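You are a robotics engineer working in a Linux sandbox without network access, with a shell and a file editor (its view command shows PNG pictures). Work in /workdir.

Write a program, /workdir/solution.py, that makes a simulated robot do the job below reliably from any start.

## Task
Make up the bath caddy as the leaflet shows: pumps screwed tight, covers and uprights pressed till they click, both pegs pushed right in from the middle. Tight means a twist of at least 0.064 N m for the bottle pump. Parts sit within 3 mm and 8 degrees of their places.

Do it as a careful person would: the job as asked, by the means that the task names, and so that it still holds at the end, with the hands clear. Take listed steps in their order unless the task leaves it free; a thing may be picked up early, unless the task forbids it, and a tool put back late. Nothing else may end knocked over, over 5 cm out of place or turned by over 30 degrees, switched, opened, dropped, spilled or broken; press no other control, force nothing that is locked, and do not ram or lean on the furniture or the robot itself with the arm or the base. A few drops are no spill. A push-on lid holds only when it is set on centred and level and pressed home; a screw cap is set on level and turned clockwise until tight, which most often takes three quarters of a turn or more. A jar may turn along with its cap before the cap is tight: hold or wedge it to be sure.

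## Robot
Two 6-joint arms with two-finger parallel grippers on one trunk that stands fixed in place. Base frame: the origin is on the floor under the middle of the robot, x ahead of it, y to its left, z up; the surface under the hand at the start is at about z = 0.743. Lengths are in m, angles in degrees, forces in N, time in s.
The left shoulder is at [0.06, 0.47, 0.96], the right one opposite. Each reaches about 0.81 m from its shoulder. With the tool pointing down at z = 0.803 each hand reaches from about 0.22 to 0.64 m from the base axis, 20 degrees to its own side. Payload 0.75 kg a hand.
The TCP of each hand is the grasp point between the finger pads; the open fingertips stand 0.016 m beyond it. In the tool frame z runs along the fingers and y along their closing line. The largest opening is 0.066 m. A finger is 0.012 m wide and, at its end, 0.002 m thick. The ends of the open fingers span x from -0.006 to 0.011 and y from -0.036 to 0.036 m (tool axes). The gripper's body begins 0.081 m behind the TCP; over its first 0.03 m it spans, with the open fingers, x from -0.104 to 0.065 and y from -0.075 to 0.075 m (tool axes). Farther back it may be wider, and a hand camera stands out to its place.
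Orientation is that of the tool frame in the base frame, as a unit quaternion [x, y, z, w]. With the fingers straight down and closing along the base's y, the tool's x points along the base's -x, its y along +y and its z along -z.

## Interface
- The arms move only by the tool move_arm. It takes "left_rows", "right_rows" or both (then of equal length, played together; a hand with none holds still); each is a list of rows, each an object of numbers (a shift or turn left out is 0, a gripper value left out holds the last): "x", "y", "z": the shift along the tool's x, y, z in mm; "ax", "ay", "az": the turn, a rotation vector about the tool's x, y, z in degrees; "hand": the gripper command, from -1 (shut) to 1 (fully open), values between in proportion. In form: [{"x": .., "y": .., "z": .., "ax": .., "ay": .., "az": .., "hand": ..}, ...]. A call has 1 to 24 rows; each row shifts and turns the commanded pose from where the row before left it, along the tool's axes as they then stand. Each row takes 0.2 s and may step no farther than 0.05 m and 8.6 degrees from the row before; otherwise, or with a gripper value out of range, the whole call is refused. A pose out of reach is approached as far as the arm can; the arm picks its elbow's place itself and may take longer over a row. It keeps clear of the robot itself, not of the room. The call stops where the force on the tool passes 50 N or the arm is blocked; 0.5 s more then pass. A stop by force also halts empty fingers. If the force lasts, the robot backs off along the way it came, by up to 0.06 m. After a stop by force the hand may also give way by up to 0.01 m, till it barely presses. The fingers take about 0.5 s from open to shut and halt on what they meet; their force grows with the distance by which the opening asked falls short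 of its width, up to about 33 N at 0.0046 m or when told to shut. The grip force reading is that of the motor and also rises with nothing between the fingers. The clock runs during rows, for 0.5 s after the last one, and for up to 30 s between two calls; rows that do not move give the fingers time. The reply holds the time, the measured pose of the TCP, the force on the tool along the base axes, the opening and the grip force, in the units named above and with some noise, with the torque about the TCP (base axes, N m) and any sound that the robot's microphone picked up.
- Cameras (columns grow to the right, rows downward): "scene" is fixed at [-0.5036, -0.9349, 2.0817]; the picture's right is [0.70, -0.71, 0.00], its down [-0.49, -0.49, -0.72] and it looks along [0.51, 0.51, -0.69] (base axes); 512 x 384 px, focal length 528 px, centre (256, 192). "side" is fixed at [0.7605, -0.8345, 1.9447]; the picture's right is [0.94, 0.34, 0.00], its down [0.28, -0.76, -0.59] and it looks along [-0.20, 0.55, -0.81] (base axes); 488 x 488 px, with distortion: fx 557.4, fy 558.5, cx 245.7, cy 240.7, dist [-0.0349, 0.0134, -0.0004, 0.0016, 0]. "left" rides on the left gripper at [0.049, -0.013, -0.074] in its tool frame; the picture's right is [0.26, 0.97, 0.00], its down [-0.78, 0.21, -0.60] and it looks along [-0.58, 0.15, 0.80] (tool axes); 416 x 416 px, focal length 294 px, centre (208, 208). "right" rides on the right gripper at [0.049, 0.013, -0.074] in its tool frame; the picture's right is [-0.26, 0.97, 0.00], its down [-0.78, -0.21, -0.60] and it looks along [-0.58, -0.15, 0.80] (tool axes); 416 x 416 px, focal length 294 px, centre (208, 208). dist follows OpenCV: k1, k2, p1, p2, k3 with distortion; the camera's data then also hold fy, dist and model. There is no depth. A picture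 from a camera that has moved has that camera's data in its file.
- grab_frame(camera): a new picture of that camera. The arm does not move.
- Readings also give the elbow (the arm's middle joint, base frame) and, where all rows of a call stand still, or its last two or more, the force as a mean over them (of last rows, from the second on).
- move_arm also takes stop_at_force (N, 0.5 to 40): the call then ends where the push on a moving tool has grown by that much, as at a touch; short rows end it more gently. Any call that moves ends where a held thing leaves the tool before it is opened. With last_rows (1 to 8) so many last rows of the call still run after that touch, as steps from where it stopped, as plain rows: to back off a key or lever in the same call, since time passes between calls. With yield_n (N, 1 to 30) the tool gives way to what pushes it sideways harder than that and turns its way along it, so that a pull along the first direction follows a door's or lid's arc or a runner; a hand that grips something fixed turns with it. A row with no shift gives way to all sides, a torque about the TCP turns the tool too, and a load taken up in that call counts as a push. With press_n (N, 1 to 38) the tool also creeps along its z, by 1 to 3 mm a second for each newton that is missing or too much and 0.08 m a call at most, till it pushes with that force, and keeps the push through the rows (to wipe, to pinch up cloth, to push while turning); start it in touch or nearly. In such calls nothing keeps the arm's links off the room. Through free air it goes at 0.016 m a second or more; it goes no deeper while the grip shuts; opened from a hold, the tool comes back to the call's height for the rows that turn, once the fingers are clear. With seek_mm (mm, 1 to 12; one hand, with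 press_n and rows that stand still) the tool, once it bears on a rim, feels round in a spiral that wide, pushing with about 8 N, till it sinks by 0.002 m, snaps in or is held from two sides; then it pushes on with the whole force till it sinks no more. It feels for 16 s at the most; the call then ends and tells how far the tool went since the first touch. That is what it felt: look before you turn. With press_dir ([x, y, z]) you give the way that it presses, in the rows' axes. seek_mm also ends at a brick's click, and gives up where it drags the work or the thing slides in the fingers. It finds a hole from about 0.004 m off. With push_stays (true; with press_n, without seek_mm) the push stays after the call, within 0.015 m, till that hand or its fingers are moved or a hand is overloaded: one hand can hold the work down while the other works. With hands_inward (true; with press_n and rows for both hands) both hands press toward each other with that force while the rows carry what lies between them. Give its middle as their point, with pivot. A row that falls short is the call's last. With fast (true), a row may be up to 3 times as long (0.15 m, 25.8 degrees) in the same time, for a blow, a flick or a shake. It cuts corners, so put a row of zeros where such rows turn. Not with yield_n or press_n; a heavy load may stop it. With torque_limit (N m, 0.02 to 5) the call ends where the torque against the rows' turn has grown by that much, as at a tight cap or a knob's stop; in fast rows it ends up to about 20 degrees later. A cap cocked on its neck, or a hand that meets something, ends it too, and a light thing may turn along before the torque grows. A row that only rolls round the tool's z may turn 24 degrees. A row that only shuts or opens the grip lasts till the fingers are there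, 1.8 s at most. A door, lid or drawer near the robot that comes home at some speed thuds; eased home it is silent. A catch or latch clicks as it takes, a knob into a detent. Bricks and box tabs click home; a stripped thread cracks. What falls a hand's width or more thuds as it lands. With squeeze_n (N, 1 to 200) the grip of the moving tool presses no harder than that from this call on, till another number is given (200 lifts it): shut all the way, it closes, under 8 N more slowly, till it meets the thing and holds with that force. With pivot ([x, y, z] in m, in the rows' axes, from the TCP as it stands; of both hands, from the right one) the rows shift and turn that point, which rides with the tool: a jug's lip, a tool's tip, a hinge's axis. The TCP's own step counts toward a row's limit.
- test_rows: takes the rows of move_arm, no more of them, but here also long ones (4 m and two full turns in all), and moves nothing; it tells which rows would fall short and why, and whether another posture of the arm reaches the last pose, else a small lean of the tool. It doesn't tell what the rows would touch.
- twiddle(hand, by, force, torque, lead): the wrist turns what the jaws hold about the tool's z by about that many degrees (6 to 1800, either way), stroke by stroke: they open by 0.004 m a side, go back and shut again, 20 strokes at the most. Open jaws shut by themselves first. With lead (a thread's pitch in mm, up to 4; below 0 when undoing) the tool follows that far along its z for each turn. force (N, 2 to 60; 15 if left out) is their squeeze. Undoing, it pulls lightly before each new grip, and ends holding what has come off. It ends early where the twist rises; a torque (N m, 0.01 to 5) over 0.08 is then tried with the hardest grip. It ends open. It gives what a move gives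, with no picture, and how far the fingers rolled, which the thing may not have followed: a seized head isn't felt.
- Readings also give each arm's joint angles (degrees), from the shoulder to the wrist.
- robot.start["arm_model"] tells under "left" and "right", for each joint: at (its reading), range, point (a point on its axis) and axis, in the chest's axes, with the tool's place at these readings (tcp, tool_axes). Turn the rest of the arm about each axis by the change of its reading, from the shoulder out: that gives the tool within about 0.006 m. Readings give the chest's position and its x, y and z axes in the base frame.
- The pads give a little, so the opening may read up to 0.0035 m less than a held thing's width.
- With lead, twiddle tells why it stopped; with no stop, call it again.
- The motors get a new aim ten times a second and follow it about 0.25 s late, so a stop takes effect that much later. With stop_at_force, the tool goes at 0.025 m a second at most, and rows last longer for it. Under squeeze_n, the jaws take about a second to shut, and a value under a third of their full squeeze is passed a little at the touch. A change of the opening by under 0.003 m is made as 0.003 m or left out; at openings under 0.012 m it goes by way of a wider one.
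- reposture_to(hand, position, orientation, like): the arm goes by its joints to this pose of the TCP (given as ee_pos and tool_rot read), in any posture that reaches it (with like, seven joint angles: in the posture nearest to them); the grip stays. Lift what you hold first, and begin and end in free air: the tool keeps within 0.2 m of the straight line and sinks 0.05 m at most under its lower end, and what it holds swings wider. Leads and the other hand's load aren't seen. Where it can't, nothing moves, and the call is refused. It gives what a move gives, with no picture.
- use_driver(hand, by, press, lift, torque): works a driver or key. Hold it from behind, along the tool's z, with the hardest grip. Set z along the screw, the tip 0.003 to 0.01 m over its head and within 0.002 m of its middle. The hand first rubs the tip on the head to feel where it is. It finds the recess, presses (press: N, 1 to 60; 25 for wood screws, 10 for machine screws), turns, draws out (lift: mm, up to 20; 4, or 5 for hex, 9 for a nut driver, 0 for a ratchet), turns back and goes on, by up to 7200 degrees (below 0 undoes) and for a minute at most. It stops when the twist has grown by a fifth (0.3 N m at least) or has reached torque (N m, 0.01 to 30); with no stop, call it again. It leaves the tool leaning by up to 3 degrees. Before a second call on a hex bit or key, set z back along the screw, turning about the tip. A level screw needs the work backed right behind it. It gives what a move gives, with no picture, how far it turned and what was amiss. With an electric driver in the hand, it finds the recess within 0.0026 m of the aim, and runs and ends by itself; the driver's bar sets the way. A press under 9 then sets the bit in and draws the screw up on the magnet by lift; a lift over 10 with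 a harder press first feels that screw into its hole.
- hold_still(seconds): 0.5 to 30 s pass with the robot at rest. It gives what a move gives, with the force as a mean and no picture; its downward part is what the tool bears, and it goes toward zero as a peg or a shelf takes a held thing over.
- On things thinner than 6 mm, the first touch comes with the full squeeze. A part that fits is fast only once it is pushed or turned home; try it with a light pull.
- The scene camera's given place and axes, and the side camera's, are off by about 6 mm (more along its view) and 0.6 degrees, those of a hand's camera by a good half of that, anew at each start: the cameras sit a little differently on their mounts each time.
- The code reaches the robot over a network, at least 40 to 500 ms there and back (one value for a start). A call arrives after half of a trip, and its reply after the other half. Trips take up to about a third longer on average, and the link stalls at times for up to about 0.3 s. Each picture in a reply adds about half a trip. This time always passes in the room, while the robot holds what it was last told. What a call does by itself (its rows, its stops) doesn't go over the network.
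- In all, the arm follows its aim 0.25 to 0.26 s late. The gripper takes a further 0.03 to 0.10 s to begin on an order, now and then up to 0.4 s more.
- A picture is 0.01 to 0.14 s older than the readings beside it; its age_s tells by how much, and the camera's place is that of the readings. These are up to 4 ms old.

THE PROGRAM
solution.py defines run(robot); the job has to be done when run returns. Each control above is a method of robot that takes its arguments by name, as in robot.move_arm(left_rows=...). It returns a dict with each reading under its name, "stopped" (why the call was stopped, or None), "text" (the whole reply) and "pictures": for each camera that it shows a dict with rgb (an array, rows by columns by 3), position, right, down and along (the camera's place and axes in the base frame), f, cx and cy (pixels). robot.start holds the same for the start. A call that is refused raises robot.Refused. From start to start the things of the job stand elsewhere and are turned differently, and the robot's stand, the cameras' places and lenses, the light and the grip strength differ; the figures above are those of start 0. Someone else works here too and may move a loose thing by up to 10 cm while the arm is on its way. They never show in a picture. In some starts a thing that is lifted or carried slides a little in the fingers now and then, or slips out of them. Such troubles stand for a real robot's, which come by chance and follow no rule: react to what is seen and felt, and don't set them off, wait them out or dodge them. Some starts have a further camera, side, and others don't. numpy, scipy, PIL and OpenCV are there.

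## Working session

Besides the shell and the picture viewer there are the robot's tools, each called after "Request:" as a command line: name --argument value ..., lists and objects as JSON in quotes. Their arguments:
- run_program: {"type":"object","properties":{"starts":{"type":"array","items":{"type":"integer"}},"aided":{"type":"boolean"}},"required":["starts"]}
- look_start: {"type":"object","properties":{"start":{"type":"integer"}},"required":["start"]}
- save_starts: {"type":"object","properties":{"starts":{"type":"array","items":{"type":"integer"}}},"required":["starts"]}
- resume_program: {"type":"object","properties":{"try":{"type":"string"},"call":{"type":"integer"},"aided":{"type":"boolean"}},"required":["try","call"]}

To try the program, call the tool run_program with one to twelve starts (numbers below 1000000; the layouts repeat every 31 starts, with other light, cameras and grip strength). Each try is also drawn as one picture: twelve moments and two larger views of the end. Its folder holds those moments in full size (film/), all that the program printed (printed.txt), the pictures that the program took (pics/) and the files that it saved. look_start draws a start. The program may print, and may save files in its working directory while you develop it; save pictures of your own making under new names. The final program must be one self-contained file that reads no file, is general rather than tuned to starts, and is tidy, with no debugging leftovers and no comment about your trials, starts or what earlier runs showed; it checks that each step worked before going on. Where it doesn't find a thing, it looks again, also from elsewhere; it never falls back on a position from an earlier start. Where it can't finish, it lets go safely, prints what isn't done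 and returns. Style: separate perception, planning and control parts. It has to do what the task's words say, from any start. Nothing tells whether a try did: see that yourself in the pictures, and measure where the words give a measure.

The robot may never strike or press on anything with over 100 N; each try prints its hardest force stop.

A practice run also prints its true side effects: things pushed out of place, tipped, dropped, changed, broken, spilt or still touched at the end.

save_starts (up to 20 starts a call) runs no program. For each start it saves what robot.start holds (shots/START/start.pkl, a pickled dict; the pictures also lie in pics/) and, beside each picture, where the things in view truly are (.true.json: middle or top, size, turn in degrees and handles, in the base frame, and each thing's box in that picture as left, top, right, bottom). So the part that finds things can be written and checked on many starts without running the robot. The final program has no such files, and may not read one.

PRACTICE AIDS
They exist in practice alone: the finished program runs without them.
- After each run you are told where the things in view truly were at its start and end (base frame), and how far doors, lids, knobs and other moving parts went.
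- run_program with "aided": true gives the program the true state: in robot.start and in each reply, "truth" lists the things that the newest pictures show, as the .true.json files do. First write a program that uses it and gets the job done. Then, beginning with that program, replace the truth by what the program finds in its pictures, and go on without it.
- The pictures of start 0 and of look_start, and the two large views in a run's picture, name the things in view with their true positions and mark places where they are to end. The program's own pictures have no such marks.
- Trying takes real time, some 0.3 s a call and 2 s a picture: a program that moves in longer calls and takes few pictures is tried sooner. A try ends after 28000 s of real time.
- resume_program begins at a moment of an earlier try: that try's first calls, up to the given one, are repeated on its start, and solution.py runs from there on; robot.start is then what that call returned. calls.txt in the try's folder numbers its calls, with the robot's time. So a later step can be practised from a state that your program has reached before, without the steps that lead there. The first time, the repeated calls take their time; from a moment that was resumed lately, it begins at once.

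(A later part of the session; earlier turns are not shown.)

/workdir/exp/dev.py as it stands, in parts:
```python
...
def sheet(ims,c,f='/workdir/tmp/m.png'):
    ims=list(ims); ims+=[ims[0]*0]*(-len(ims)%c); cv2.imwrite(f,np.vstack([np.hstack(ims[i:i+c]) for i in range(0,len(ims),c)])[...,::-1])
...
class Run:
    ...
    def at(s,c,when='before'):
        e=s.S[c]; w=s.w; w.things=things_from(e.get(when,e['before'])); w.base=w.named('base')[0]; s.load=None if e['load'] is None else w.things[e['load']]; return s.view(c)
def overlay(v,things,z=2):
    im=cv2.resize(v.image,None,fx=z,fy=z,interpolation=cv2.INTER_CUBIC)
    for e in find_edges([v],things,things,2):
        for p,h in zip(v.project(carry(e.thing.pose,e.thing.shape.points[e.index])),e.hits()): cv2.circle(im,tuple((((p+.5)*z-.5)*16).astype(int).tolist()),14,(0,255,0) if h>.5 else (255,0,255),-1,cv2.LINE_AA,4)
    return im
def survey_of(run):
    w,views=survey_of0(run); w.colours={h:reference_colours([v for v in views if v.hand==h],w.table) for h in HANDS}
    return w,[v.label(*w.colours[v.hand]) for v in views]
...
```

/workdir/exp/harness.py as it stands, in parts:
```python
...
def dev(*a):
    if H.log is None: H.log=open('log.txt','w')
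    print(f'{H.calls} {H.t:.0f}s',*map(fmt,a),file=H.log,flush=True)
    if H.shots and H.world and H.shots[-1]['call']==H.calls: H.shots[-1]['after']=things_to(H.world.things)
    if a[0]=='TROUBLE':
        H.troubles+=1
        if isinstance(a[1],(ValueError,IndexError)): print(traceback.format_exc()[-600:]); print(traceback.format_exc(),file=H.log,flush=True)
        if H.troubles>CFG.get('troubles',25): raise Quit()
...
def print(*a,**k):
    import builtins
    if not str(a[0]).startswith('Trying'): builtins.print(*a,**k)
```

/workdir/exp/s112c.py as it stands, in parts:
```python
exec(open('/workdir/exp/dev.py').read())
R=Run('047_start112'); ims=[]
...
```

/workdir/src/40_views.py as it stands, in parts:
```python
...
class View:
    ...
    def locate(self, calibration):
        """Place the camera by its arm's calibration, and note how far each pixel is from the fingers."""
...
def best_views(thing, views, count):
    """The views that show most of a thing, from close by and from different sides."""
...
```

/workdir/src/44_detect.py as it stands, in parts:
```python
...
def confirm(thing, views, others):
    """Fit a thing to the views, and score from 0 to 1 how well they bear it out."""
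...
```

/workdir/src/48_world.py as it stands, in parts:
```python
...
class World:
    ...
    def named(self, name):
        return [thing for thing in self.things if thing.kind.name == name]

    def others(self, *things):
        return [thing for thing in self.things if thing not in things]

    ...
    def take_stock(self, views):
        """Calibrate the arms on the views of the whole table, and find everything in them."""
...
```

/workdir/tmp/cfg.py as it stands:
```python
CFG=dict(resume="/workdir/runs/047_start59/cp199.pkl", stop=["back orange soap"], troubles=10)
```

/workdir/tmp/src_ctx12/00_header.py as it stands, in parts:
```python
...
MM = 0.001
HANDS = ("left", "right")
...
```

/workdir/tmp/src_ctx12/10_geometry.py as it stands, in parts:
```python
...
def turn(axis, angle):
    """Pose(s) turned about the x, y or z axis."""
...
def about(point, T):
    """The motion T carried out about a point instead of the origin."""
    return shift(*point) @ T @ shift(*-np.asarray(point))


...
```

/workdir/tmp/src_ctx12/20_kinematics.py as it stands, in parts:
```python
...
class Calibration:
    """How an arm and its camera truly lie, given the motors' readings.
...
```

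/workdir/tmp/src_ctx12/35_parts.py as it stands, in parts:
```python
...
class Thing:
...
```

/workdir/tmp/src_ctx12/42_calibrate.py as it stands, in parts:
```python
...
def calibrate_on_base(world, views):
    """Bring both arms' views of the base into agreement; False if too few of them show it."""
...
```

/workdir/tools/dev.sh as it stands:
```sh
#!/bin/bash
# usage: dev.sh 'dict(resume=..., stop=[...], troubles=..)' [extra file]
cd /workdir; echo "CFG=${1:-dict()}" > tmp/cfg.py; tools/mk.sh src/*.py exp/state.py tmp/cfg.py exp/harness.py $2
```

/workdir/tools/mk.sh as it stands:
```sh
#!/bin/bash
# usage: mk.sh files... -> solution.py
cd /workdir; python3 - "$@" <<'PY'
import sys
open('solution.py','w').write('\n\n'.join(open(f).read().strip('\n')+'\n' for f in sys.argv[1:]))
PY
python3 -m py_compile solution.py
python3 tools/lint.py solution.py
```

Request:
resume_program --try "047_start59" --call 199

```text
start 59: the program ran to its end; ended at 463 s after 47 calls; force stops 0; side effects: none; picture: runs/049_start59/film.png
truly, at the start (base frame, m): caddy base middle [0.479, -0.004, 0.763], turned -96.0 degrees; blue refill bottle middle [0.339, 0.237, 0.794], turned -170.0 degrees; pink refill bottle middle [0.668, 0.282, 0.794], turned 137.0 degrees; green refill bottle middle [0.344, 0.358, 0.794], turned -14.0 degrees; yellow refill bottle middle [0.676, 0.369, 0.794], turned -164.0 degrees; orange wrapped soap middle [0.315, 0.003, 0.779], turned 168.0 degrees; black wrapped soap middle [0.628, -0.349, 0.779], turned 177.0 degrees; wooden bath token middle [0.576, -0.333, 0.788], turned -94.0 degrees; caddy handle middle [0.36, -0.281, 0.754], turned 118.0 degrees; locking peg middle [0.488, -0.365, 0.757], turned 176.0 degrees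; locking peg middle [0.49, -0.245, 0.757], turned 166.0 degrees; bottle pump middle [0.534, 0.525, 0.762], turned 25.0 degrees; clear pump cover middle [0.355, 0.126, 0.768], turned -110.0 degrees; bottle pump middle [0.475, 0.374, 0.762], turned 174.0 degrees; clear pump cover middle [0.46, 0.188, 0.775], turned -69.0 degrees; bottle pump middle [0.562, 0.295, 0.762], turned -20.0 degrees
truly, at the end (base frame, m): caddy base middle [0.407, -0.044, 0.763], turned -67.0 degrees; blue refill bottle middle [0.339, 0.237, 0.794], turned -170.0 degrees; pink refill bottle middle [0.668, 0.282, 0.794], turned 137.0 degrees; green refill bottle middle [0.344, 0.358, 0.794], turned -14.0 degrees; yellow refill bottle middle [0.676, 0.369, 0.794], turned -164.0 degrees; orange wrapped soap middle [0.411, 0.26, 0.779], turned 87.0 degrees; black wrapped soap middle [0.371, -0.058, 0.786], turned 113.0 degrees; wooden bath token middle [0.407, -0.043, 0.791], turned -67.0 degrees; caddy handle middle [0.36, -0.281, 0.754], turned 118.0 degrees; locking peg middle [0.488, -0.365, 0.757], turned 176.0 degrees; locking peg middle [0.49, -0.245, 0.757], turned 166.0 degrees; bottle pump middle [0.534, 0.525, 0.762], turned 25.0 degrees; clear pump cover middle [0.355, 0.126, 0.768], turned -110.0 degrees; bottle pump middle [0.475, 0.374, 0.762], turned 174.0 degrees; clear pump cover middle [0.46, 0.188, 0.775], turned -69.0 degrees; bottle pump middle [0.562, 0.295, 0.762], turned -20.0 degrees
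done 2 of 20; troubles 1 cpu 15
```

```bash
cd /workdir && cat runs/049_start59/log.txt | cut -c1-130
```

```text
201 386s ===== survey cpu 2 real 2
201 386s bas76 lea0 pum93 tok95 han88 gre72 pin77 blu67 bla62 ora83 upr83 upr83 tok68 peg81 peg77 cov93 cov95 cov82 cov80 pum87 pu
201 386s ===== front black soap cpu 2 real 2
203 386s caddy 0.82 124 [0.1 -0.1 0.1 0 0 -0]
203 386s inspect 0.28 [1.7 1] [1.2 -0.7 0.8]
209 396s caddy 0.72 395 [-0.5 0.3 0.8 -0 0 0]
209 396s inspect more 0.32 [8.3 8.1] [1.8 3.9 -4]
209 396s TROUBLE the black soap is not seen where it was put
224 422s MOVE black soap right 162 final cost 0.86 2.13 at [363.5 -60.5 788.2] tilt 16.4 q [58 33 95 -14 39 44]
226 432s sight black soap 0.83 [1 1.9]
230 438s down [-0.2 0.2 0.8 0.3 0.1 -0.2] op 65.9 66.0
231 440s shut [-0.7 -1.7 -1.7 -0.4 0 -0.3] op 50.9 51.5
232 442s lift [-0.1 -0.3 20.3 -0.2 0.2 -0.1]
234 443s load 0.84 [0.1 0.1 0.1 -0.3 -1.8 0.1] op 50.9
238 452s load 0.87 [-0.1 -0 0.3 -0 -0.4 -0.1] op 50.9
238 452s caddy 0.90 74 [-1.2 0.2 -0.8 0.1 -0 0.2]
239 454s over [-0.2 -0.5 -0.8 -0.1 0.2 -0.1]
240 456s gate 22.7 [-0 1.2 13.1 0.1 -0.1 0.3]
241 458s bottom [-0.3 0.9 -2 0.3 0 0.1]
246 463s caddy 0.86 127 [0.1 0 -0.1 0.1 0 -0]
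246 463s inspect 0.80 [1.2 1.9] [0.4 0.6 -0.8]
246 463s ===== back orange soap cpu 15 real 98
```

```bash
cd /workdir && tools/dev.sh 'dict(troubles=14)'; df -h /workdir | tail -1
```

```text
/dev/vda        252G  7.9G   74G  10% /
```

Request:
run_program --starts '[62,63,67,71,72,73]'

```text
start 62: the program ran to its end; ended at 3772 s after 1639 calls; force stops 0; side effects: none; picture: runs/050_start62/film.png
truly, at the start (base frame, m): caddy base middle [0.416, -0.022, 0.758], turned -1.0 degrees; blue refill bottle middle [0.529, 0.121, 0.789], turned 22.0 degrees; pink refill bottle middle [0.634, 0.449, 0.789], turned 38.0 degrees; green refill bottle middle [0.523, 0.343, 0.789], turned -38.0 degrees; yellow refill bottle middle [0.566, 0.236, 0.789], turned 127.0 degrees; orange wrapped soap middle [0.685, -0.436, 0.774], turned 140.0 degrees; black wrapped soap middle [0.407, -0.526, 0.774], turned 5.0 degrees; wooden bath token middle [0.594, -0.382, 0.783], turned -86.0 degrees; caddy handle middle [0.356, -0.286, 0.75], turned -84.0 degrees; locking peg middle [0.525, -0.429, 0.752], turned 65.0 degrees; locking peg middle [0.5, -0.319, 0.752], turned 123.0 degrees; bottle pump middle [0.525, 0.458, 0.757], turned -27.0 degrees; clear pump cover middle [0.393, 0.147, 0.77], turned -110.0 degrees; bottle pump middle [0.415, 0.299, 0.757], turned -170.0 degrees; clear pump cover middle [0.311, 0.194, 0.763], turned 74.0 degrees; bottle pump middle [0.454, 0.224, 0.8], turned -86.0 degrees
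truly, at the end (base frame, m): caddy base middle [0.411, -0.092, 0.758], turned -52.0 degrees; blue refill bottle middle [0.403, -0.018, 0.795], turned 38.0 degrees; pink refill bottle middle [0.481, -0.119, 0.795], turned -52.0 degrees; green refill bottle middle [0.341, -0.066, 0.795], turned -52.0 degrees; yellow refill bottle middle [0.42, -0.167, 0.795], turned 128.0 degrees; orange wrapped soap middle [0.442, -0.067, 0.781], turned 128.0 degrees; black wrapped soap middle [0.379, -0.117, 0.781], turned -52.0 degrees; wooden bath token middle [0.411, -0.091, 0.786], turned -52.0 degrees; caddy handle middle [0.409, -0.094, 0.914], turned -53.0 degrees; locking peg middle [0.525, -0.429, 0.752], turned 65.0 degrees; locking peg middle [0.5, -0.319, 0.752], turned 123.0 degrees; bottle pump middle [0.403, -0.018, 0.816], turned 53.0 degrees; clear pump cover middle [0.403, -0.018, 0.846], turned 132.0 degrees; bottle pump middle [0.42, -0.167, 0.816], turned -106.0 degrees; clear pump cover middle [0.481, -0.119, 0.846], turned -143.0 degrees; bottle pump middle [0.341, -0.066, 0.816], turned 174.0 degrees
done 17 of 20; troubles 15 cpu 393

start 63: the program ran to its end; ended at 2839 s after 1251 calls; force stops 0; side effects: none; picture: runs/050_start63/film.png
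truly, at the start (base frame, m): caddy base middle [0.431, 0.003, 0.758], turned -4.0 degrees; blue refill bottle middle [0.563, 0.126, 0.79], turned -9.0 degrees; pink refill bottle middle [0.594, 0.233, 0.79], turned 174.0 degrees; green refill bottle middle [0.748, 0.301, 0.79], turned 123.0 degrees; yellow refill bottle middle [0.302, 0.383, 0.79], turned 171.0 degrees; orange wrapped soap middle [0.511, -0.137, 0.775], turned 141.0 degrees; black wrapped soap middle [0.291, -0.235, 0.775], turned 48.0 degrees; wooden bath token middle [0.561, -0.381, 0.784], turned -92.0 degrees; caddy handle middle [0.364, -0.304, 0.749], turned -92.0 degrees; locking peg middle [0.486, -0.372, 0.752], turned -137.0 degrees; locking peg middle [0.46, -0.306, 0.752], turned -53.0 degrees; bottle pump middle [0.609, 0.481, 0.757], turned 42.0 degrees; clear pump cover middle [0.352, 0.178, 0.764], turned -103.0 degrees; bottle pump middle [0.464, 0.304, 0.802], turned -44.0 degrees; clear pump cover middle [0.327, 0.306, 0.764], turned 83.0 degrees; bottle pump middle [0.483, 0.237, 0.802], turned -92.0 degrees
truly, at the end (base frame, m): caddy base middle [0.331, -0.013, 0.758], turned -85.0 degrees; blue refill bottle middle [0.365, 0.056, 0.796], turned -85.0 degrees; pink refill bottle middle [0.376, -0.075, 0.796], turned -176.0 degrees; green refill bottle middle [0.285, 0.049, 0.796], turned 5.0 degrees; yellow refill bottle middle [0.296, -0.082, 0.796], turned -86.0 degrees; orange wrapped soap middle [0.371, -0.009, 0.781], turned -85.0 degrees; black wrapped soap middle [0.291, -0.017, 0.781], turned -85.0 degrees; wooden bath token middle [0.331, -0.013, 0.787], turned 95.0 degrees; caddy handle middle [0.331, -0.013, 0.912], turned 95.0 degrees; locking peg middle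 [0.322, 0.096, 0.928], turned 95.0 degrees; locking peg middle [0.341, -0.122, 0.928], turned -86.0 degrees; bottle pump middle [0.365, 0.056, 0.818], turned 125.0 degrees; clear pump cover middle [0.365, 0.056, 0.849], turned 66.0 degrees; bottle pump middle [0.296, -0.082, 0.818], turned 78.0 degrees; clear pump cover middle [0.296, -0.082, 0.849], turned 63.0 degrees; bottle pump middle [0.376, -0.075, 0.818], turned 3.0 degrees
done 20 of 20; troubles 2 cpu 182

start 67: the program ran to its end; ended at 2509 s after 1143 calls; force stops 0; side effects: none; picture: runs/050_start67/film.png
truly, at the start (base frame, m): caddy base middle [0.469, -0.065, 0.754], turned 17.0 degrees; blue refill bottle middle [0.372, 0.337, 0.783], turned -27.0 degrees; pink refill bottle middle [0.668, 0.074, 0.783], turned -75.0 degrees; green refill bottle middle [0.682, 0.385, 0.783], turned -82.0 degrees; yellow refill bottle middle [0.538, 0.437, 0.783], turned 166.0 degrees; orange wrapped soap middle [0.298, -0.237, 0.77], turned 168.0 degrees; black wrapped soap middle [0.444, -0.284, 0.77], turned -17.0 degrees; wooden bath token middle [0.558, -0.44, 0.777], turned -96.0 degrees; caddy handle middle [0.369, -0.331, 0.746], turned -100.0 degrees; locking peg middle [0.302, -0.396, 0.748], turned -110.0 degrees; locking peg middle [0.681, -0.498, 0.748], turned -128.0 degrees; bottle pump middle [0.571, 0.299, 0.753], turned -11.0 degrees; clear pump cover middle [0.36, 0.131, 0.759], turned -140.0 degrees; bottle pump middle [0.484, 0.228, 0.759], turned 133.0 degrees; clear pump cover middle [0.467, 0.143, 0.759], turned 33.0 degrees; bottle pump middle [0.525, 0.179, 0.794], turned -96.0 degrees
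truly, at the end (base frame, m): caddy base middle [0.392, -0.036, 0.754], turned 107.0 degrees; blue refill bottle middle [0.375, -0.106, 0.789], turned 106.0 degrees; pink refill bottle middle [0.338, 0.012, 0.789], turned -163.0 degrees; green refill bottle middle [0.447, -0.084, 0.789], turned -164.0 degrees; yellow refill bottle middle [0.41, 0.034, 0.789], turned -73.0 degrees; orange wrapped soap middle [0.357, -0.047, 0.775], turned -73.0 degrees; black wrapped soap middle [0.429, -0.025, 0.775], turned 107.0 degrees; wooden bath token middle [0.393, -0.036, 0.78], turned 107.0 degrees; caddy handle middle [0.393, -0.035, 0.898], turned 107.0 degrees; locking peg middle [0.422, -0.134, 0.912], turned -73.0 degrees; locking peg middle [0.363, 0.063, 0.912], turned 107.0 degrees; bottle pump middle [0.41, 0.034, 0.81], turned -152.0 degrees; clear pump cover middle [0.375, -0.106, 0.839], turned -178.0 degrees; bottle pump middle [0.447, -0.084, 0.81], turned -148.0 degrees; clear pump cover middle [0.41, 0.034, 0.839], turned 79.0 degrees; bottle pump middle [0.375, -0.106, 0.81], turned 26.0 degrees
done 20 of 20; troubles 3 cpu 194

start 71: the program ran to its end; ended at 2258 s after 1104 calls; force stops 0; side effects: none; picture: runs/050_start71/film.png
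truly, at the start (base frame, m): caddy base middle [0.425, 0.005, 0.763], turned -17.0 degrees; blue refill bottle middle [0.318, 0.18, 0.795], turned -96.0 degrees; pink refill bottle middle [0.608, 0.376, 0.795], turned -99.0 degrees; green refill bottle middle [0.328, 0.292, 0.795], turned -164.0 degrees; yellow refill bottle middle [0.638, 0.084, 0.795], turned -28.0 degrees; orange wrapped soap middle [0.391, -0.196, 0.78], turned 135.0 degrees; black wrapped soap middle [0.603, -0.447, 0.78], turned -27.0 degrees; wooden bath token middle [0.546, -0.404, 0.789], turned -95.0 degrees; caddy handle middle [0.285, -0.316, 0.755], turned -93.0 degrees; locking peg middle [0.428, -0.41, 0.757], turned -88.0 degrees; locking peg middle [0.449, -0.351, 0.757], turned -175.0 degrees; bottle pump middle [0.593, 0.484, 0.762], turned -14.0 degrees; clear pump cover middle [0.404, 0.167, 0.775], turned -93.0 degrees; bottle pump middle [0.544, 0.353, 0.762], turned -10.0 degrees; clear pump cover middle [0.42, 0.261, 0.769], turned 83.0 degrees; bottle pump middle [0.497, 0.217, 0.807], turned -95.0 degrees
truly, at the end (base frame, m): caddy base middle [0.37, -0.01, 0.763], turned -88.0 degrees; blue refill bottle middle [0.408, 0.057, 0.801], turned -178.0 degrees; pink refill bottle middle [0.413, -0.074, 0.801], turned 92.0 degrees; green refill bottle middle [0.327, 0.055, 0.801], turned 2.0 degrees; yellow refill bottle middle [0.332, -0.077, 0.801], turned -88.0 degrees; orange wrapped soap middle [0.41, -0.008, 0.787], turned -88.0 degrees; black wrapped soap middle [0.33, -0.011, 0.787], turned -88.0 degrees; wooden bath token middle [0.37, -0.009, 0.792], turned 92.0 degrees; caddy handle middle [0.37, -0.01, 0.917], turned 92.0 degrees; locking peg middle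 [0.373, -0.12, 0.933], turned -88.0 degrees; locking peg middle [0.366, 0.099, 0.933], turned 93.0 degrees; bottle pump middle [0.408, 0.057, 0.823], turned -76.0 degrees; clear pump cover middle [0.408, 0.057, 0.854], turned -19.0 degrees; bottle pump middle [0.332, -0.077, 0.823], turned -123.0 degrees; clear pump cover middle [0.327, 0.055, 0.854], turned 90.0 degrees; bottle pump middle [0.413, -0.074, 0.823], turned -117.0 degrees
done 20 of 20; troubles 2 cpu 176

start 72: the program ran to its end; ended at 3237 s after 1443 calls; force stops 0; side effects: none; picture: runs/050_start72/film.png
truly, at the start (base frame, m): caddy base middle [0.506, 0.031, 0.752], turned 6.0 degrees; blue refill bottle middle [0.586, 0.334, 0.782], turned -104.0 degrees; pink refill bottle middle [0.56, 0.206, 0.782], turned -96.0 degrees; green refill bottle middle [0.502, 0.546, 0.782], turned -114.0 degrees; yellow refill bottle middle [0.501, 0.472, 0.782], turned 139.0 degrees; orange wrapped soap middle [0.699, -0.258, 0.768], turned -14.0 degrees; black wrapped soap middle [0.52, -0.104, 0.768], turned -119.0 degrees; wooden bath token middle [0.59, -0.296, 0.776], turned -84.0 degrees; caddy handle middle [0.407, -0.205, 0.744], turned -58.0 degrees; locking peg middle [0.426, -0.374, 0.747], turned -115.0 degrees; locking peg middle [0.526, -0.36, 0.747], turned 3.0 degrees; bottle pump middle [0.366, 0.537, 0.751], turned 55.0 degrees; clear pump cover middle [0.296, 0.217, 0.757], turned -117.0 degrees; bottle pump middle [0.395, 0.415, 0.792], turned -43.0 degrees; clear pump cover middle [0.267, 0.291, 0.757], turned -21.0 degrees; bottle pump middle [0.428, 0.302, 0.792], turned -84.0 degrees
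truly, at the end (base frame, m): caddy base middle [0.369, 0.064, 0.752], turned 71.0 degrees; blue refill bottle middle [0.314, 0.02, 0.787], turned -19.0 degrees; pink refill bottle middle [0.354, 0.133, 0.787], turned 160.0 degrees; green refill bottle middle [0.385, -0.005, 0.787], turned -109.0 degrees; yellow refill bottle middle [0.424, 0.109, 0.787], turned -111.0 degrees; orange wrapped soap middle [0.334, 0.076, 0.774], turned 71.0 degrees; black wrapped soap middle [0.405, 0.051, 0.774], turned -109.0 degrees; wooden bath token middle [0.371, 0.064, 0.779], turned -109.0 degrees; caddy handle middle [0.407, -0.207, 0.744], turned -57.0 degrees; locking peg middle [0.426, -0.374, 0.747], turned -115.0 degrees; locking peg middle [0.526, -0.36, 0.747], turned 3.0 degrees; bottle pump middle [0.314, 0.02, 0.808], turned 149.0 degrees; clear pump cover middle [0.385, -0.005, 0.836], turned -126.0 degrees; bottle pump middle [0.385, -0.005, 0.808], turned -46.0 degrees; clear pump cover middle [0.354, 0.133, 0.836], turned 8.0 degrees; bottle pump middle [0.354, 0.133, 0.808], turned 164.0 degrees
done 14 of 20; troubles 15 cpu 251

start 73: the program ran to its end; ended at 2594 s after 1237 calls; force stops 0; side effects: none; picture: runs/050_start73/film.png
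truly, at the start (base frame, m): caddy base middle [0.474, -0.013, 0.763], turned -95.0 degrees; blue refill bottle middle [0.593, 0.339, 0.795], turned 34.0 degrees; pink refill bottle middle [0.333, 0.014, 0.795], turned -131.0 degrees; green refill bottle middle [0.569, 0.227, 0.795], turned 19.0 degrees; yellow refill bottle middle [0.655, 0.189, 0.795], turned -37.0 degrees; orange wrapped soap middle [0.396, -0.204, 0.78], turned 170.0 degrees; black wrapped soap middle [0.346, -0.117, 0.78], turned 72.0 degrees; wooden bath token middle [0.54, -0.38, 0.789], turned -95.0 degrees; caddy handle middle [0.276, -0.369, 0.755], turned -99.0 degrees; locking peg middle [0.41, -0.359, 0.758], turned -142.0 degrees; locking peg middle [0.393, -0.429, 0.758], turned -140.0 degrees; bottle pump middle [0.507, 0.489, 0.763], turned -84.0 degrees; clear pump cover middle [0.439, 0.196, 0.769], turned -44.0 degrees; bottle pump middle [0.452, 0.37, 0.762], turned 164.0 degrees; clear pump cover middle [0.339, 0.281, 0.769], turned 80.0 degrees; bottle pump middle [0.498, 0.242, 0.807], turned -95.0 degrees
truly, at the end (base frame, m): caddy base middle [0.392, -0.014, 0.763], turned -80.0 degrees; blue refill bottle middle [0.42, 0.058, 0.802], turned -81.0 degrees; pink refill bottle middle [0.444, -0.071, 0.802], turned 10.0 degrees; green refill bottle middle [0.342, 0.044, 0.802], turned -80.0 degrees; yellow refill bottle middle [0.365, -0.086, 0.802], turned -80.0 degrees; orange wrapped soap middle [0.432, -0.007, 0.787], turned -80.0 degrees; black wrapped soap middle [0.352, -0.021, 0.787], turned 100.0 degrees; wooden bath token middle [0.393, -0.013, 0.792], turned 100.0 degrees; caddy handle middle [0.392, -0.014, 0.918], turned 100.0 degrees; locking peg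 middle [0.374, 0.094, 0.933], turned 100.0 degrees; locking peg middle [0.411, -0.122, 0.933], turned -80.0 degrees; bottle pump middle [0.42, 0.058, 0.823], turned -88.0 degrees; clear pump cover middle [0.365, -0.086, 0.854], turned 162.0 degrees; bottle pump middle [0.365, -0.086, 0.823], turned -53.0 degrees; clear pump cover middle [0.42, 0.058, 0.854], turned 53.0 degrees; bottle pump middle [0.444, -0.071, 0.823], turned -6.0 degrees
done 20 of 20; troubles 3 cpu 201
```

```bash
cd /workdir; tools/brief 050_start62 45; echo; tools/brief 050_start72 45
```

```text
361 770s ===== back left pump cpu 93 real 1028
361 770s MOVE pump left 13 via cost 0.35 5.47 at [526.7 460 756.2] tilt 3.98 q [-4 36 97 -1 43 109]
364 780s TROUBLE things have moved at the pump
438 978s ===== back right pump cpu 102 real 1414
438 978s MOVE pump left 30 final cost 1.34 3.21 at [463.2 159.2 799.8] tilt 29.9 q [-27 31 97 -39 42 -94]
450 1003s TROUBLE the pump does not come up
609 1392s ===== front right pump cpu 119 real 2191
609 1392s MOVE pump left 39 via cost 5.91 11.8 at [418.7 301 756.6] tilt 30.4 q [-34 24 132 83 22 144]
615 1414s TROUBLE things have moved at the pump
701 1631s ===== back left cover cpu 132 real 2632
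701 1631s MOVE cover left 0 final cost 0.07 0.18 at [398.2 148.5 768.8] tilt 0.00 q [-43 37 89 0 54 -32]
735 1700s TROUBLE the back left cover does not sit right
735 1700s MOVE cover left 0 final cost 0.09 0.20 at [412 29.5 844.9] tilt 0.34 q [-51 51 47 -0 83 -31]
770 1775s TROUBLE the back left cover does not sit right
808 1850s ===== back right cover cpu 152 real 2968
808 1850s MOVE cover left 9 final cost 0.48 2.62 at [315 194.4 762.8] tilt 30.0 q [-29 26 125 -57 36 -54]
851 1947s TROUBLE the back right cover does not sit right
989 2231s ===== left upright cpu 177 real 3459
989 2231s MOVE upright right 173 final cost 1.67 5.45 at [704.9 -257.2 751] tilt 15.0 q [21 61 48 -5 57 -161]
991 2237s TROUBLE things have moved at the upright
991 2237s MOVE upright right 134 final cost 2.21 7.30 at [684.9 -258.4 752] tilt 30.0 q [22 53 69 -18 30 -148]
1073 2466s TROUBLE the caddy is not where it was
1166 2673s ===== right upright cpu 231 real 4355
1166 2673s MOVE upright right 133 final cost 1.60 3.37 at [458.8 -508.9 750.9] tilt 30.0 q [13 33 111 -43 47 127]
1168 2678s TROUBLE things have moved at the upright
1220 2782s ===== handle cpu 241 real 4511
1220 2782s MOVE handle right 12 final cost 0.68 1.37 at [362.7 -284.7 748.9] tilt 0.00 q [32 25 119 -0 35 -65]
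1235 2813s    >> stopped in row 13 (right hand): the held thing left the tool
1237 2816s TROUBLE the handle has slipped out of the fingers
1252 2843s MOVE handle right 13 final cost 0.69 1.39 at [306.8 -235.6 748.9] tilt 0.00 q [43 24 123 0 34 71]
1374 3145s TROUBLE the handle does not sit right
1374 3145s MOVE handle right 0 final cost 0.28 0.39 at [406.7 -88.5 903.3] tilt 3.51 q [47 32 71 1 73 105]
1429 3267s TROUBLE the handle does not sit right
1429 3267s MOVE handle right 0 final cost 0.14 0.25 at [411.3 -85.5 913.4] tilt 3.05 q [49 37 60 -3 84 -74]
1522 3494s TROUBLE the handle is not seen where it was put
1537 3531s MOVE handle right 1 final cost 0.18 0.27 at [409.8 -94.7 902] tilt 3.15 q [45 35 67 3 79 100]
1591 3667s TROUBLE the handle does not sit right
1591 3667s MOVE handle right 1 final cost 0.23 0.33 at [414.2 -92.6 912.9] tilt 3.27 q [48 34 66 -3 78 -78]
1639 3772s TROUBLE the handle does not sit right

423 943s ===== back right pump cpu 94 real 1431
423 943s MOVE pump left 53 final cost 0.65 1.18 at [427.5 298.6 791.5] tilt 0.45 q [-25 23 107 0 50 -120]
592 1351s    >> stopped in row 19 (left hand): the held thing left the tool
603 1364s TROUBLE the back right pump is not fast yet
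644 1459s    >> stopped in row 19 (left hand): the held thing left the tool
655 1472s TROUBLE the back right pump is not fast yet
733 1651s    >> stopped in row 20 (left hand): the held thing left the tool
744 1664s TROUBLE the back right pump is not fast yet
857 1934s ===== front right pump cpu 109 real 3434
857 1934s MOVE pump left 88 final cost 6.25 8.98 at [375 200.6 750.8] tilt 22.0 q [-31 26 122 -45 26 51]
862 1950s TROUBLE things have moved at the pump
933 2129s ===== back left cover cpu 121 real 3803
933 2129s MOVE cover left 1 final cost 0.10 0.19 at [350.2 343.3 762.4] tilt 0.00 q [-24 18 127 0 35 -7]
935 2138s TROUBLE things have moved at the cover
985 2237s ===== back right cover cpu 134 real 3943
985 2237s MOVE cover left 11 final cost 0.16 2.89 at [266.2 288.8 756.6] tilt 15.0 q [-37 24 123 -6 47 -12]
994 2258s    >> stopped in row 6 (left hand): the held thing left the tool
996 2260s TROUBLE the cover has slipped out of the fingers
1049 2364s ===== front left cover cpu 144 real 4099
1065 2394s MOVE cover left 6 final cost 1.50 2.28 at [324 264.2 756.6] tilt 45.0 q [-66 30 132 73 48 -155]
1100 2464s TROUBLE the front left cover does not sit right
1100 2464s MOVE cover right 0 final cost 0.08 0.18 at [382.8 -8.3 835.8] tilt 0.05 q [55 49 51 0 79 119]
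1136 2544s TROUBLE the cover is not seen where it was put
1151 2576s MOVE cover left 9 final cost 0.33 3.01 at [258.7 524.4 756.6] tilt 30.0 q [10 26 127 6 56 5]
1185 2661s    >> stopped in row 7 (left hand): the held thing left the tool
1187 2663s TROUBLE the cover has slipped out of the fingers
1204 2702s MOVE cover left 0 final cost 0.85 1.06 at [451 29.2 762.4] tilt 0.00 q [-48 65 35 -0 80 -33]
1217 2737s    >> stopped in row 5 (left hand): the held thing left the tool
1219 2740s TROUBLE the cover has slipped out of the fingers
1276 2862s ===== front right cover cpu 196 real 4749
1276 2862s MOVE cover left 8 final cost 3.46 4.57 at [662.1 175.5 784.3] tilt 41.4 q [-19 55 62 -41 32 111]
1280 2874s TROUBLE things have moved at the cover
1295 2904s MOVE cover left 164 via cost 11.8 23.1 at [819.8 415.4 785.5] tilt 60.0 q [-7 69 43 51 14 -56]
1297 2915s TROUBLE things have moved at the cover
1313 2948s TROUBLE search
1377 3088s TROUBLE search
1443 3236s TROUBLE search
```

```bash
cd /workdir && tools/lg 050_start62 1040 1430 'MOVE|====|TROUBLE|>>|gate|bottom|inspect|host|watch|caddy|press' | cut -c1-110 | head -120
```

```text
1042 gate 21.7 [-9.5 21.8 43.3 3.5 0.9 -0.2]
1053 caddy 0.62 423 [1.5 -3.3 0.4 -0.1 0.1 0]
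1053 watch 0.23 [-0.4 0.8 0.1 -0.1 -3.2 0.2] foot [-6.8 -1.3 0.7 -0.2 3.2 -0]
1058 gate 21.7 [-12.1 20.4 41.1 3.2 0.6 0.4]
1062 gate 21.7 [-6.7 12.2 17.6 1.3 0.4 -0.1]
1073 caddy 0.24 334
1073 TROUBLE the caddy is not where it was
1112 MOVE upright right 177 via cost 5.36 14.8 at [558.9 -176.1 751] tilt 15.0 q [31 62 46 -3 57 12]
1129 MOVE upright right 168 final cost 2.64 4.45 at [360.1 -561.7 750.9] tilt 45.0 q [-51 35 120 47 60 -154]
1143 caddy 0.67 125 [-0.3 1.2 0.5 -0.1 0.1 0.5]
1148 gate 21.7 [0.8 1.9 17.8 0.5 -0.2 -0.2]
1151 gate 21.7 [-0.9 -0.8 11.3 0 0 0]
1152 bottom [-0 -0.4 -0.8 -0.1 0.1 -0.1]
1157 caddy 0.62 137 [-0.6 -1 -0.6 0.1 0 0.3]
1157 inspect 0.86 [1.1 0.9] [0.8 0 0.8]
1159 caddy 0.82 266 [0.3 -0.9 0.3 -0.2 -0.2 -0.3]
1162    >> heard: snap
1162 press 10 [1.1 -0.3 0.8 0.3 -0.1 -0] [-2.7 -5 10.2]
1166 caddy 0.84 259 [-0.1 -0 -0 -0.2 -0 -0.1]
1166 inspect 0.92 [0.7 0.5] [-0 -0.2 0.2]
1166 ===== right upright cpu 231 real 4355
1166 MOVE upright right 133 final cost 1.60 3.37 at [458.8 -508.9 750.9] tilt 30.0 q [13 33 111 -43 47 127]
1168 TROUBLE things have moved at the upright
1168 MOVE upright right 135 final cost 1.14 3.44 at [460.3 -515.2 752.4] tilt 15.0 q [5 30 111 -24 40 104]
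1187 caddy 0.74 227 [0.2 -0.2 -0.7 0.4 0.3 -0.1]
1187 watch 0.66 [1.9 -0.3 1.6 0.2 -0.4 -0] foot [-1.3 -0.4 1.4 -0 -0.4 0.2]
1189 gate 21.7 [0.9 0.6 12 0.1 -0.1 0]
1190 bottom [1.9 1.8 8.9 0.9 0.2 0.1]
1195 caddy 0.61 118 [0.8 0 0.5 0 -0.1 0.1]
1195 inspect 0.55 [1.7 0.7] [1.2 1.7 6.8]
1201 caddy 0.63 504 [-0.7 0.3 0 0.1 -0.1 0.1]
1201 inspect more 0.73 [2 0.7] [-0.3 1.1 7.1]
1203 caddy 0.64 262 [-0.2 0.2 1.1 0 0 -0.1]
1206 press 10 [-0.6 -0.9 -5.9 -0.5 0.5 -0.1] [-7.3 -5.2 6.3]
1207 press 17 [0 -0.7 -5.9 -0.2 0.4 -0.1] [-3.7 -2.8 14]
1208 press 24 [0 -0.8 -5.8 -0.2 0.5 -0.2] [-5.8 -3.1 19]
1209 press 31 [0.5 -0.1 -6.2 0.1 0.3 -0.2] [0.2 -0.2 27.5]
1210 press 38 [0.8 0.2 -6.1 0.1 0.2 -0.2] [5.3 3.3 37.2]
1214 caddy 0.66 262 [0.4 0.4 0 -0 -0 0]
1214 inspect 0.64 [1.9 0.4] [-0.4 1.9 0.2]
1220 caddy 0.63 949 [-0.3 -0.5 -1 -0.1 0.1 0]
1220 inspect more 0.64 [2 0.4] [-0.6 1.7 0.8]
1220 ===== handle cpu 241 real 4511
1220 MOVE handle right 12 final cost 0.68 1.37 at [362.7 -284.7 748.9] tilt 0.00 q [32 25 119 -0 35 -65]
1235    >> stopped in row 13 (right hand): the held thing left the tool
1237 TROUBLE the handle has slipped out of the fingers
1252 MOVE handle right 13 final cost 0.69 1.39 at [306.8 -235.6 748.9] tilt 0.00 q [43 24 123 0 34 71]
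1274 caddy 0.65 381 [-0.1 0.3 0.7 -0.3 -0.5 0.1]
1274 host [-0.1 0 -0]
1274 host [-0.4 0.3 -0]
1274 watch 0.87 [-1.9 0.2 -0.4 -0.2 -0 0.1] foot [1.9 0.3 -0.1 0.1 -0 -0.2]
1279 gate 31.0 [1.3 0.4 25.5 0.3 -0.4 0]
1280 bottom [2.1 1.2 24.9 2 -1.6 0.1]
1289 caddy 0.62 318 [1.5 -1.5 0.4 -0 0.1 1.6]
1289 host [-0 0.1 0]
1289 host [0.7 -0.5 -0]
1289 watch 0.88 [2.9 -0.3 1.3 -0.8 -7.2 1] foot [-1.9 -0.2 -0.1 0.3 -7.3 -1]
1295 gate 31.0 [0.8 1.1 25.9 0.5 -0.5 0.2]
1296 bottom [1.5 2.3 24.6 2.2 -1.1 0.5]
1305 caddy 0.57 437 [1.6 -1 -0.3 0.1 -0.2 1.5]
1305 host [-0.1 0.1 0]
1305 host [-1.5 -0.3 0]
1305 watch 0.86 [1.1 1.4 0.7 0.5 -7.9 1.3] foot [0.2 1.2 -0 -1.2 -7.9 -0.8]
1310 gate 31.0 [1.3 1.6 31.6 1 -0.6 0.1]
1313 gate 31.0 [1.3 0.8 27.3 0.5 -0.8 0.1]
1324 caddy 0.68 475 [-0 -0.7 -0.4 -0.1 0.2 0]
1324 host [-0 0.1 0]
1324 host [-0.9 1.4 -0]
1324 watch 0.85 [-0.3 -0.8 -0.9 -0.9 -2.6 -0.8] foot [1.3 -0.5 0.6 1.1 -2.7 0.3]
1328 gate 31.0 [1.1 1.5 32.8 1 -0.5 0.2]
1331 gate 31.0 [0 3.7 33.6 1.2 -0.8 0.5]
1341 caddy 0.65 542 [0.3 0.3 0.1 0.1 -0.1 -0]
1341 host [-0.1 0 0]
1341 host [1.4 -0.2 0]
1341 watch 0.91 [-0.3 -0.9 0.8 0.2 -0.5 0.9] foot [-0 -1.1 -0.8 -0.7 -0.5 -0.6]
1344 gate 31.0 [2.3 0.8 31.1 0.9 -0.5 -0.1]
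1347 gate 31.0 [-0.6 0.8 27.3 0.2 -0.3 -0.2]
1357 caddy 0.65 295 [-1.7 0.8 0.5 -0.2 0.1 0.4]
1357 host [-0.1 -0.1 -0]
1357 host [-0.6 -1.1 0]
1357 watch 0.85 [-1.1 2.3 -0.8 0 -2.4 -0.2] foot [1.8 2.3 0 0.1 -2.4 0.2]
1359 gate 31.0 [0.7 1.1 28.1 0.5 -0.4 -0.1]
1362 gate 31.0 [-0.6 0.7 25.7 0.2 -0 0.2]
1363 bottom [-0.2 2.2 18.4 1.8 -0.6 0.3]
1368 caddy 0.66 99 [-0.4 0.7 -0.8 0.3 0.2 -0.1]
1368 host [0 0 0]
1368 host [0.4 1 -0]
1368 inspect 0.19 [2.2 0.3] [0.3 -2.1 0.7]
1374 caddy 0.57 437 [-0.6 -0.1 -0 -0 0.2 0.2]
1374 host [-0.2 0.2 0]
1374 host [-0.6 -1.2 0]
1374 inspect more 0.74 [7.8 5] [-0.4 -6.8 -3.2]
1374 TROUBLE the handle does not sit right
1374 MOVE handle right 0 final cost 0.28 0.39 at [406.7 -88.5 903.3] tilt 3.51 q [47 32 71 1 73 105]
1393 caddy 0.64 444 [0.7 0.2 0.3 -0.2 -0.3 -0]
1393 host [-0 0 -0]
1393 host [-1.9 0.4 -0]
1393 watch 0.81 [-3.1 1.6 0.8 3.6 0.1 -0.7] foot [3.1 1 -0.8 -3.6 0 0.8]
1399 gate 31.0 [0.9 -0.2 24.6 0.2 -0.2 -0.6]
1400 bottom [1.1 -0.2 6.5 0.5 -0.4 0.2]
1412 caddy 0.64 366 [0.4 0 0.3 0 -0.1 0.1]
1412 host [0 0 -0]
1412 host [1.1 -1.8 0]
1412 watch 0.87 [2.4 -1.2 -0.2 -2.1 -3 0.2] foot [-1.9 -0.9 0.3 2.1 -3 -0.5]
1417 gate 31.0 [-0.5 0.1 21.7 0.1 0 -0.2]
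1418 bottom [-0.2 0.6 6.5 0.5 -0.3 0]
1423 caddy 0.67 107 [0.2 0.4 -0.1 0 -0.1 -0.2]
1423 host [0 0 0]
1423 host [0.3 -1.8 -0]
1423 inspect 0.67 [2.4 4.3] [-0.2 -0.5 2.3]
1429 caddy 0.57 263 [-0.1 -0.6 -1.2 -0.1 0.3 0.3]
1429 host [-0 0 0]
1429 host [1.7 2.2 0]
1429 inspect more 0.81 [8.3 3.4] [-1 -3 7.6]
1429 TROUBLE the handle does not sit right
1429 MOVE handle right 0 final cost 0.14 0.25 at [411.3 -85.5 913.4] tilt 3.05 q [49 37 60 -3 84 -74]
```

```bash
cd /workdir && export OMP_NUM_THREADS=1 && tools/lg 050_start62 985 1045 | cut -c1-120; grep -m1 "bas[0-9]" runs/050_start62/log.txt; cat > exp/show.py <<'E'
# show.py RUN call[:a] ... : overlays at 1x; a call that is no picture stands for the next picture
exec(open('/workdir/exp/dev.py').read())
R=Run(sys.argv[1]); ims=[]
for a in sys.argv[2:]:
    c=min(k for k in R.S if k>=int(a.split(':')[0])); v=R.at(c,'after' if ':a' in a else 'before')
    im=v.image.copy() if ':r' in a else overlay(v,R.w.things,1); cv2.putText(im,str(c),(5,20),0,.6,(255,255,0),2); ims.append(im)
sheet(ims,4)
E
python exp/show.py 050_start62 991 991:a 1000:a 1047:a 1168 1168:a 1216:a 1220:a
```

```text
985    >> heard: snap
985 press 10 [-0.6 0.4 -0.6 0.1 0 0.1] [-0.3 0 13.5]
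989 caddy 0.63 191 [-0.2 -0.2 0.2 0.1 -0.1 -0.1]
989 host [-0 -0.1 -0]
989 inspect 0.84 [1 0.5] [-0 0.8 0.2]
989 ===== left upright cpu 177 real 3459
989 MOVE upright right 173 final cost 1.67 5.45 at [704.9 -257.2 751] tilt 15.0 q [21 61 48 -5 57 -161]
991 sight upright 0.67 [20.1 0.1]
991 TROUBLE things have moved at the upright
991 MOVE upright right 134 final cost 2.21 7.30 at [684.9 -258.4 752] tilt 30.0 q [22 53 69 -18 30 -148]
993 sight upright 0.72 [0.9 0.1]
996 down [-0.3 -1.2 -0.2 -0.3 0.3 -0.4] op 58.9 59.1
997 shut [0.6 -0.1 0.1 0.1 0 -0.2] op 33.9 35.1
998 lift [-0.7 -0.9 23.6 -0.3 0.3 -0]
1001 load 0.50 [2.8 -0.3 -0.6 0.3 -4.4 -0.4] op 33.9
1004 load 0.52 [0.7 0.1 -0.3 -0.4 0.5 0.6] op 33.9
1004 unshown 0
1013 caddy 0.74 461 [-0.7 0.1 0.7 -0.1 0.6 -0]
1013 watch 0.54 [-3.9 1.8 2.8 0.9 6.2 -0.7] foot [8.7 0.3 2.2 1 -6.2 -0.4]
1017 over [-3.2 14.3 26.5 3 0.3 -0.1]
1018 gate 21.7 [-3.9 19.8 52.5 4.2 0.2 -0.2]
1021 rubbed
1022 gate 21.7 [-8.1 22.7 48.1 3.7 0.5 0.1]
1033 caddy 0.72 475 [1.2 0.1 0.4 -0.1 -0.1 -0.2]
1033 watch 0.20 [-0.6 2 -2.3 -0 -2.3 -0.1] foot [-2.9 -2 2 0 2.3 0.1]
1037 over [-9.8 16.4 20.9 2.6 0.6 0.2]
1038 gate 21.7 [-11.1 20.9 46.6 3.6 0.6 0.3]
1041 rubbed
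1042 gate 21.7 [-9.5 21.8 43.3 3.5 0.9 -0.2]
114 219s bas95 lea0 pum92 tok93 han89 yel80 gre72 pin82 blu58 bla61 ora84 upr73 upr65 tok68 peg76 peg74 cov93 cov90 cov92 cov72 pum85 pum85 pum84 pum82 k 1.03 lack []
```

View /workdir/tmp/m.png

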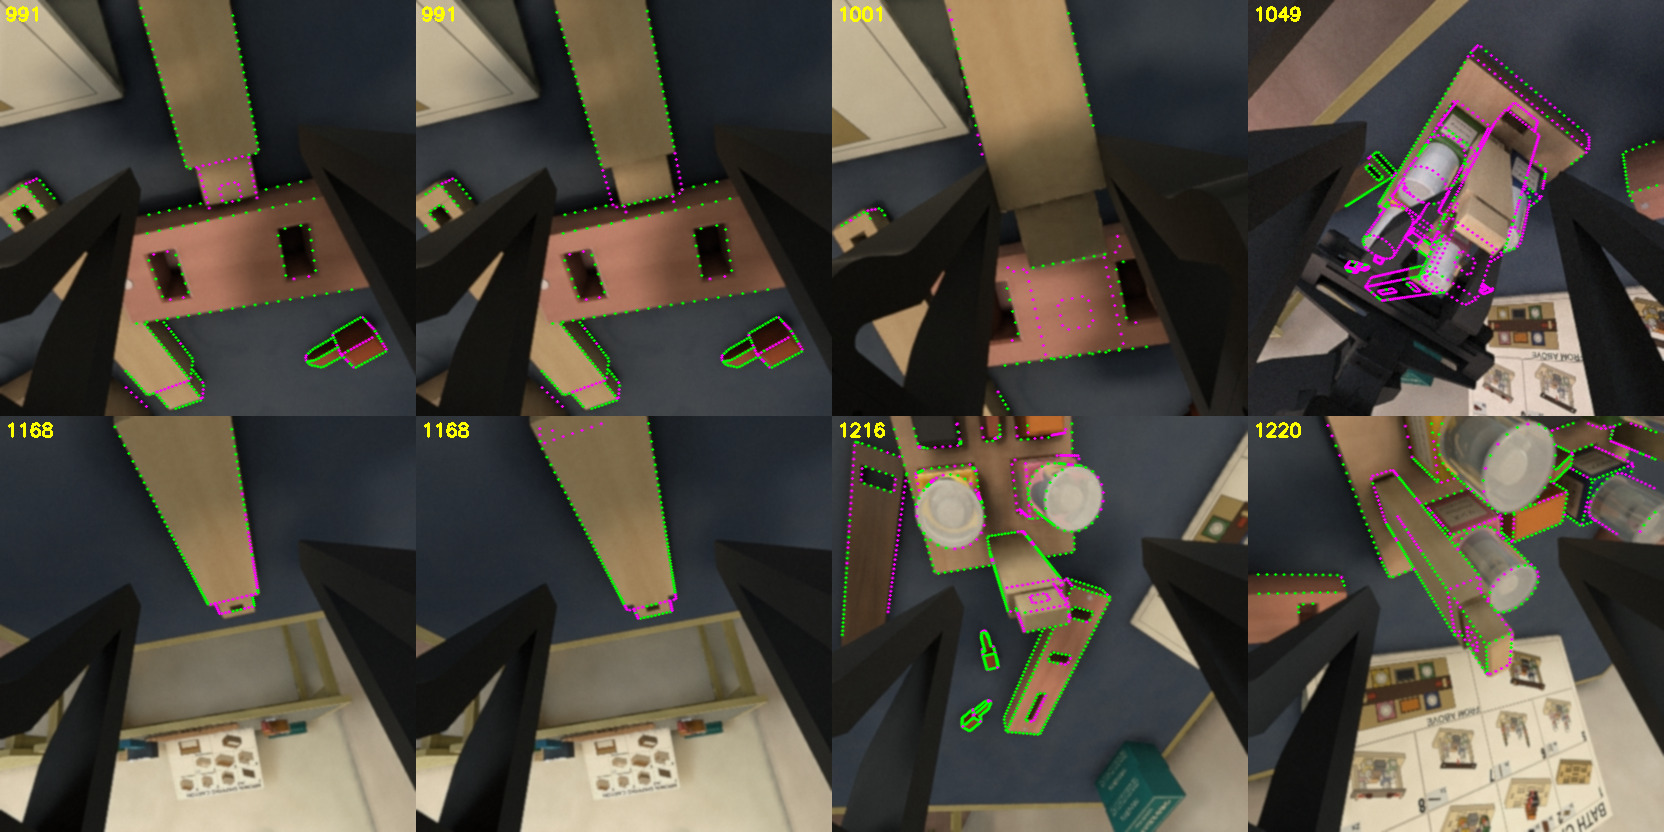

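```bash
cd /workdir && export OMP_NUM_THREADS=1 && cat > exp/wayround.py <<'E'
exec(open('/workdir/exp/dev.py').read())
old=better_way_round
def better_way_round(thing,views,others):
    s=thing.score; r=old(thing,views,others)
    if thing.kind.name=='upright':
        t=Thing(thing.kind, about(thing.middle, turn("z", 180)) @ thing.pose, thing.rest); print('  first pass',(thing.middle/MM).round(),'%.2f vs %.2f'%(s,confirm(t,views,others)))
    return r
for r in sys.argv[1:]:
    w,views=survey_of(r)
    for t in w.named('upright'):
        u=Thing(t.kind, about(t.middle, turn("z", 180)) @ t.pose, t.rest); print(r,'stored',(t.middle/MM).round(),'%.2f vs %.2f'%(confirm(t,views,w.others(t)),confirm(u,views,w.others(t))))
    n=len(w.extra['views'][0])
    for h in HANDS: w.calibration[h]=Calibration(h,w.calibration[h].given_mount)
    for v in views: v.locate(w.calibration[v.hand])
    calibrate_on_base(w,views[n:]); w.take_stock(views)
    print(' '.join(f'{t.kind.name[:3]}{t.score*100:.0f}' for t in w.things))
    ups=w.named('upright'); sheet([overlay(v,w.things,1) for t in ups for v in best_views(t,views,4)],4)
E
python exp/wayround.py 050_start62
```

```text
050_start62 stored [ 559. -176.  751.] 0.73 vs 0.61
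050_start62 stored [ 705. -257.  751.] 0.65 vs 0.71
  first pass [ 560. -176.  750.] 0.73 vs 0.62
  first pass [ 707. -257.  750.] 0.66 vs 0.54
bas95 lea0 pum92 tok93 han89 yel80 gre72 pin82 blu58 bla60 ora83 upr73 upr64 tok69 peg77 peg74 cov90 cov92 cov93 cov73 pum85 pum84 pum84 pum82
```

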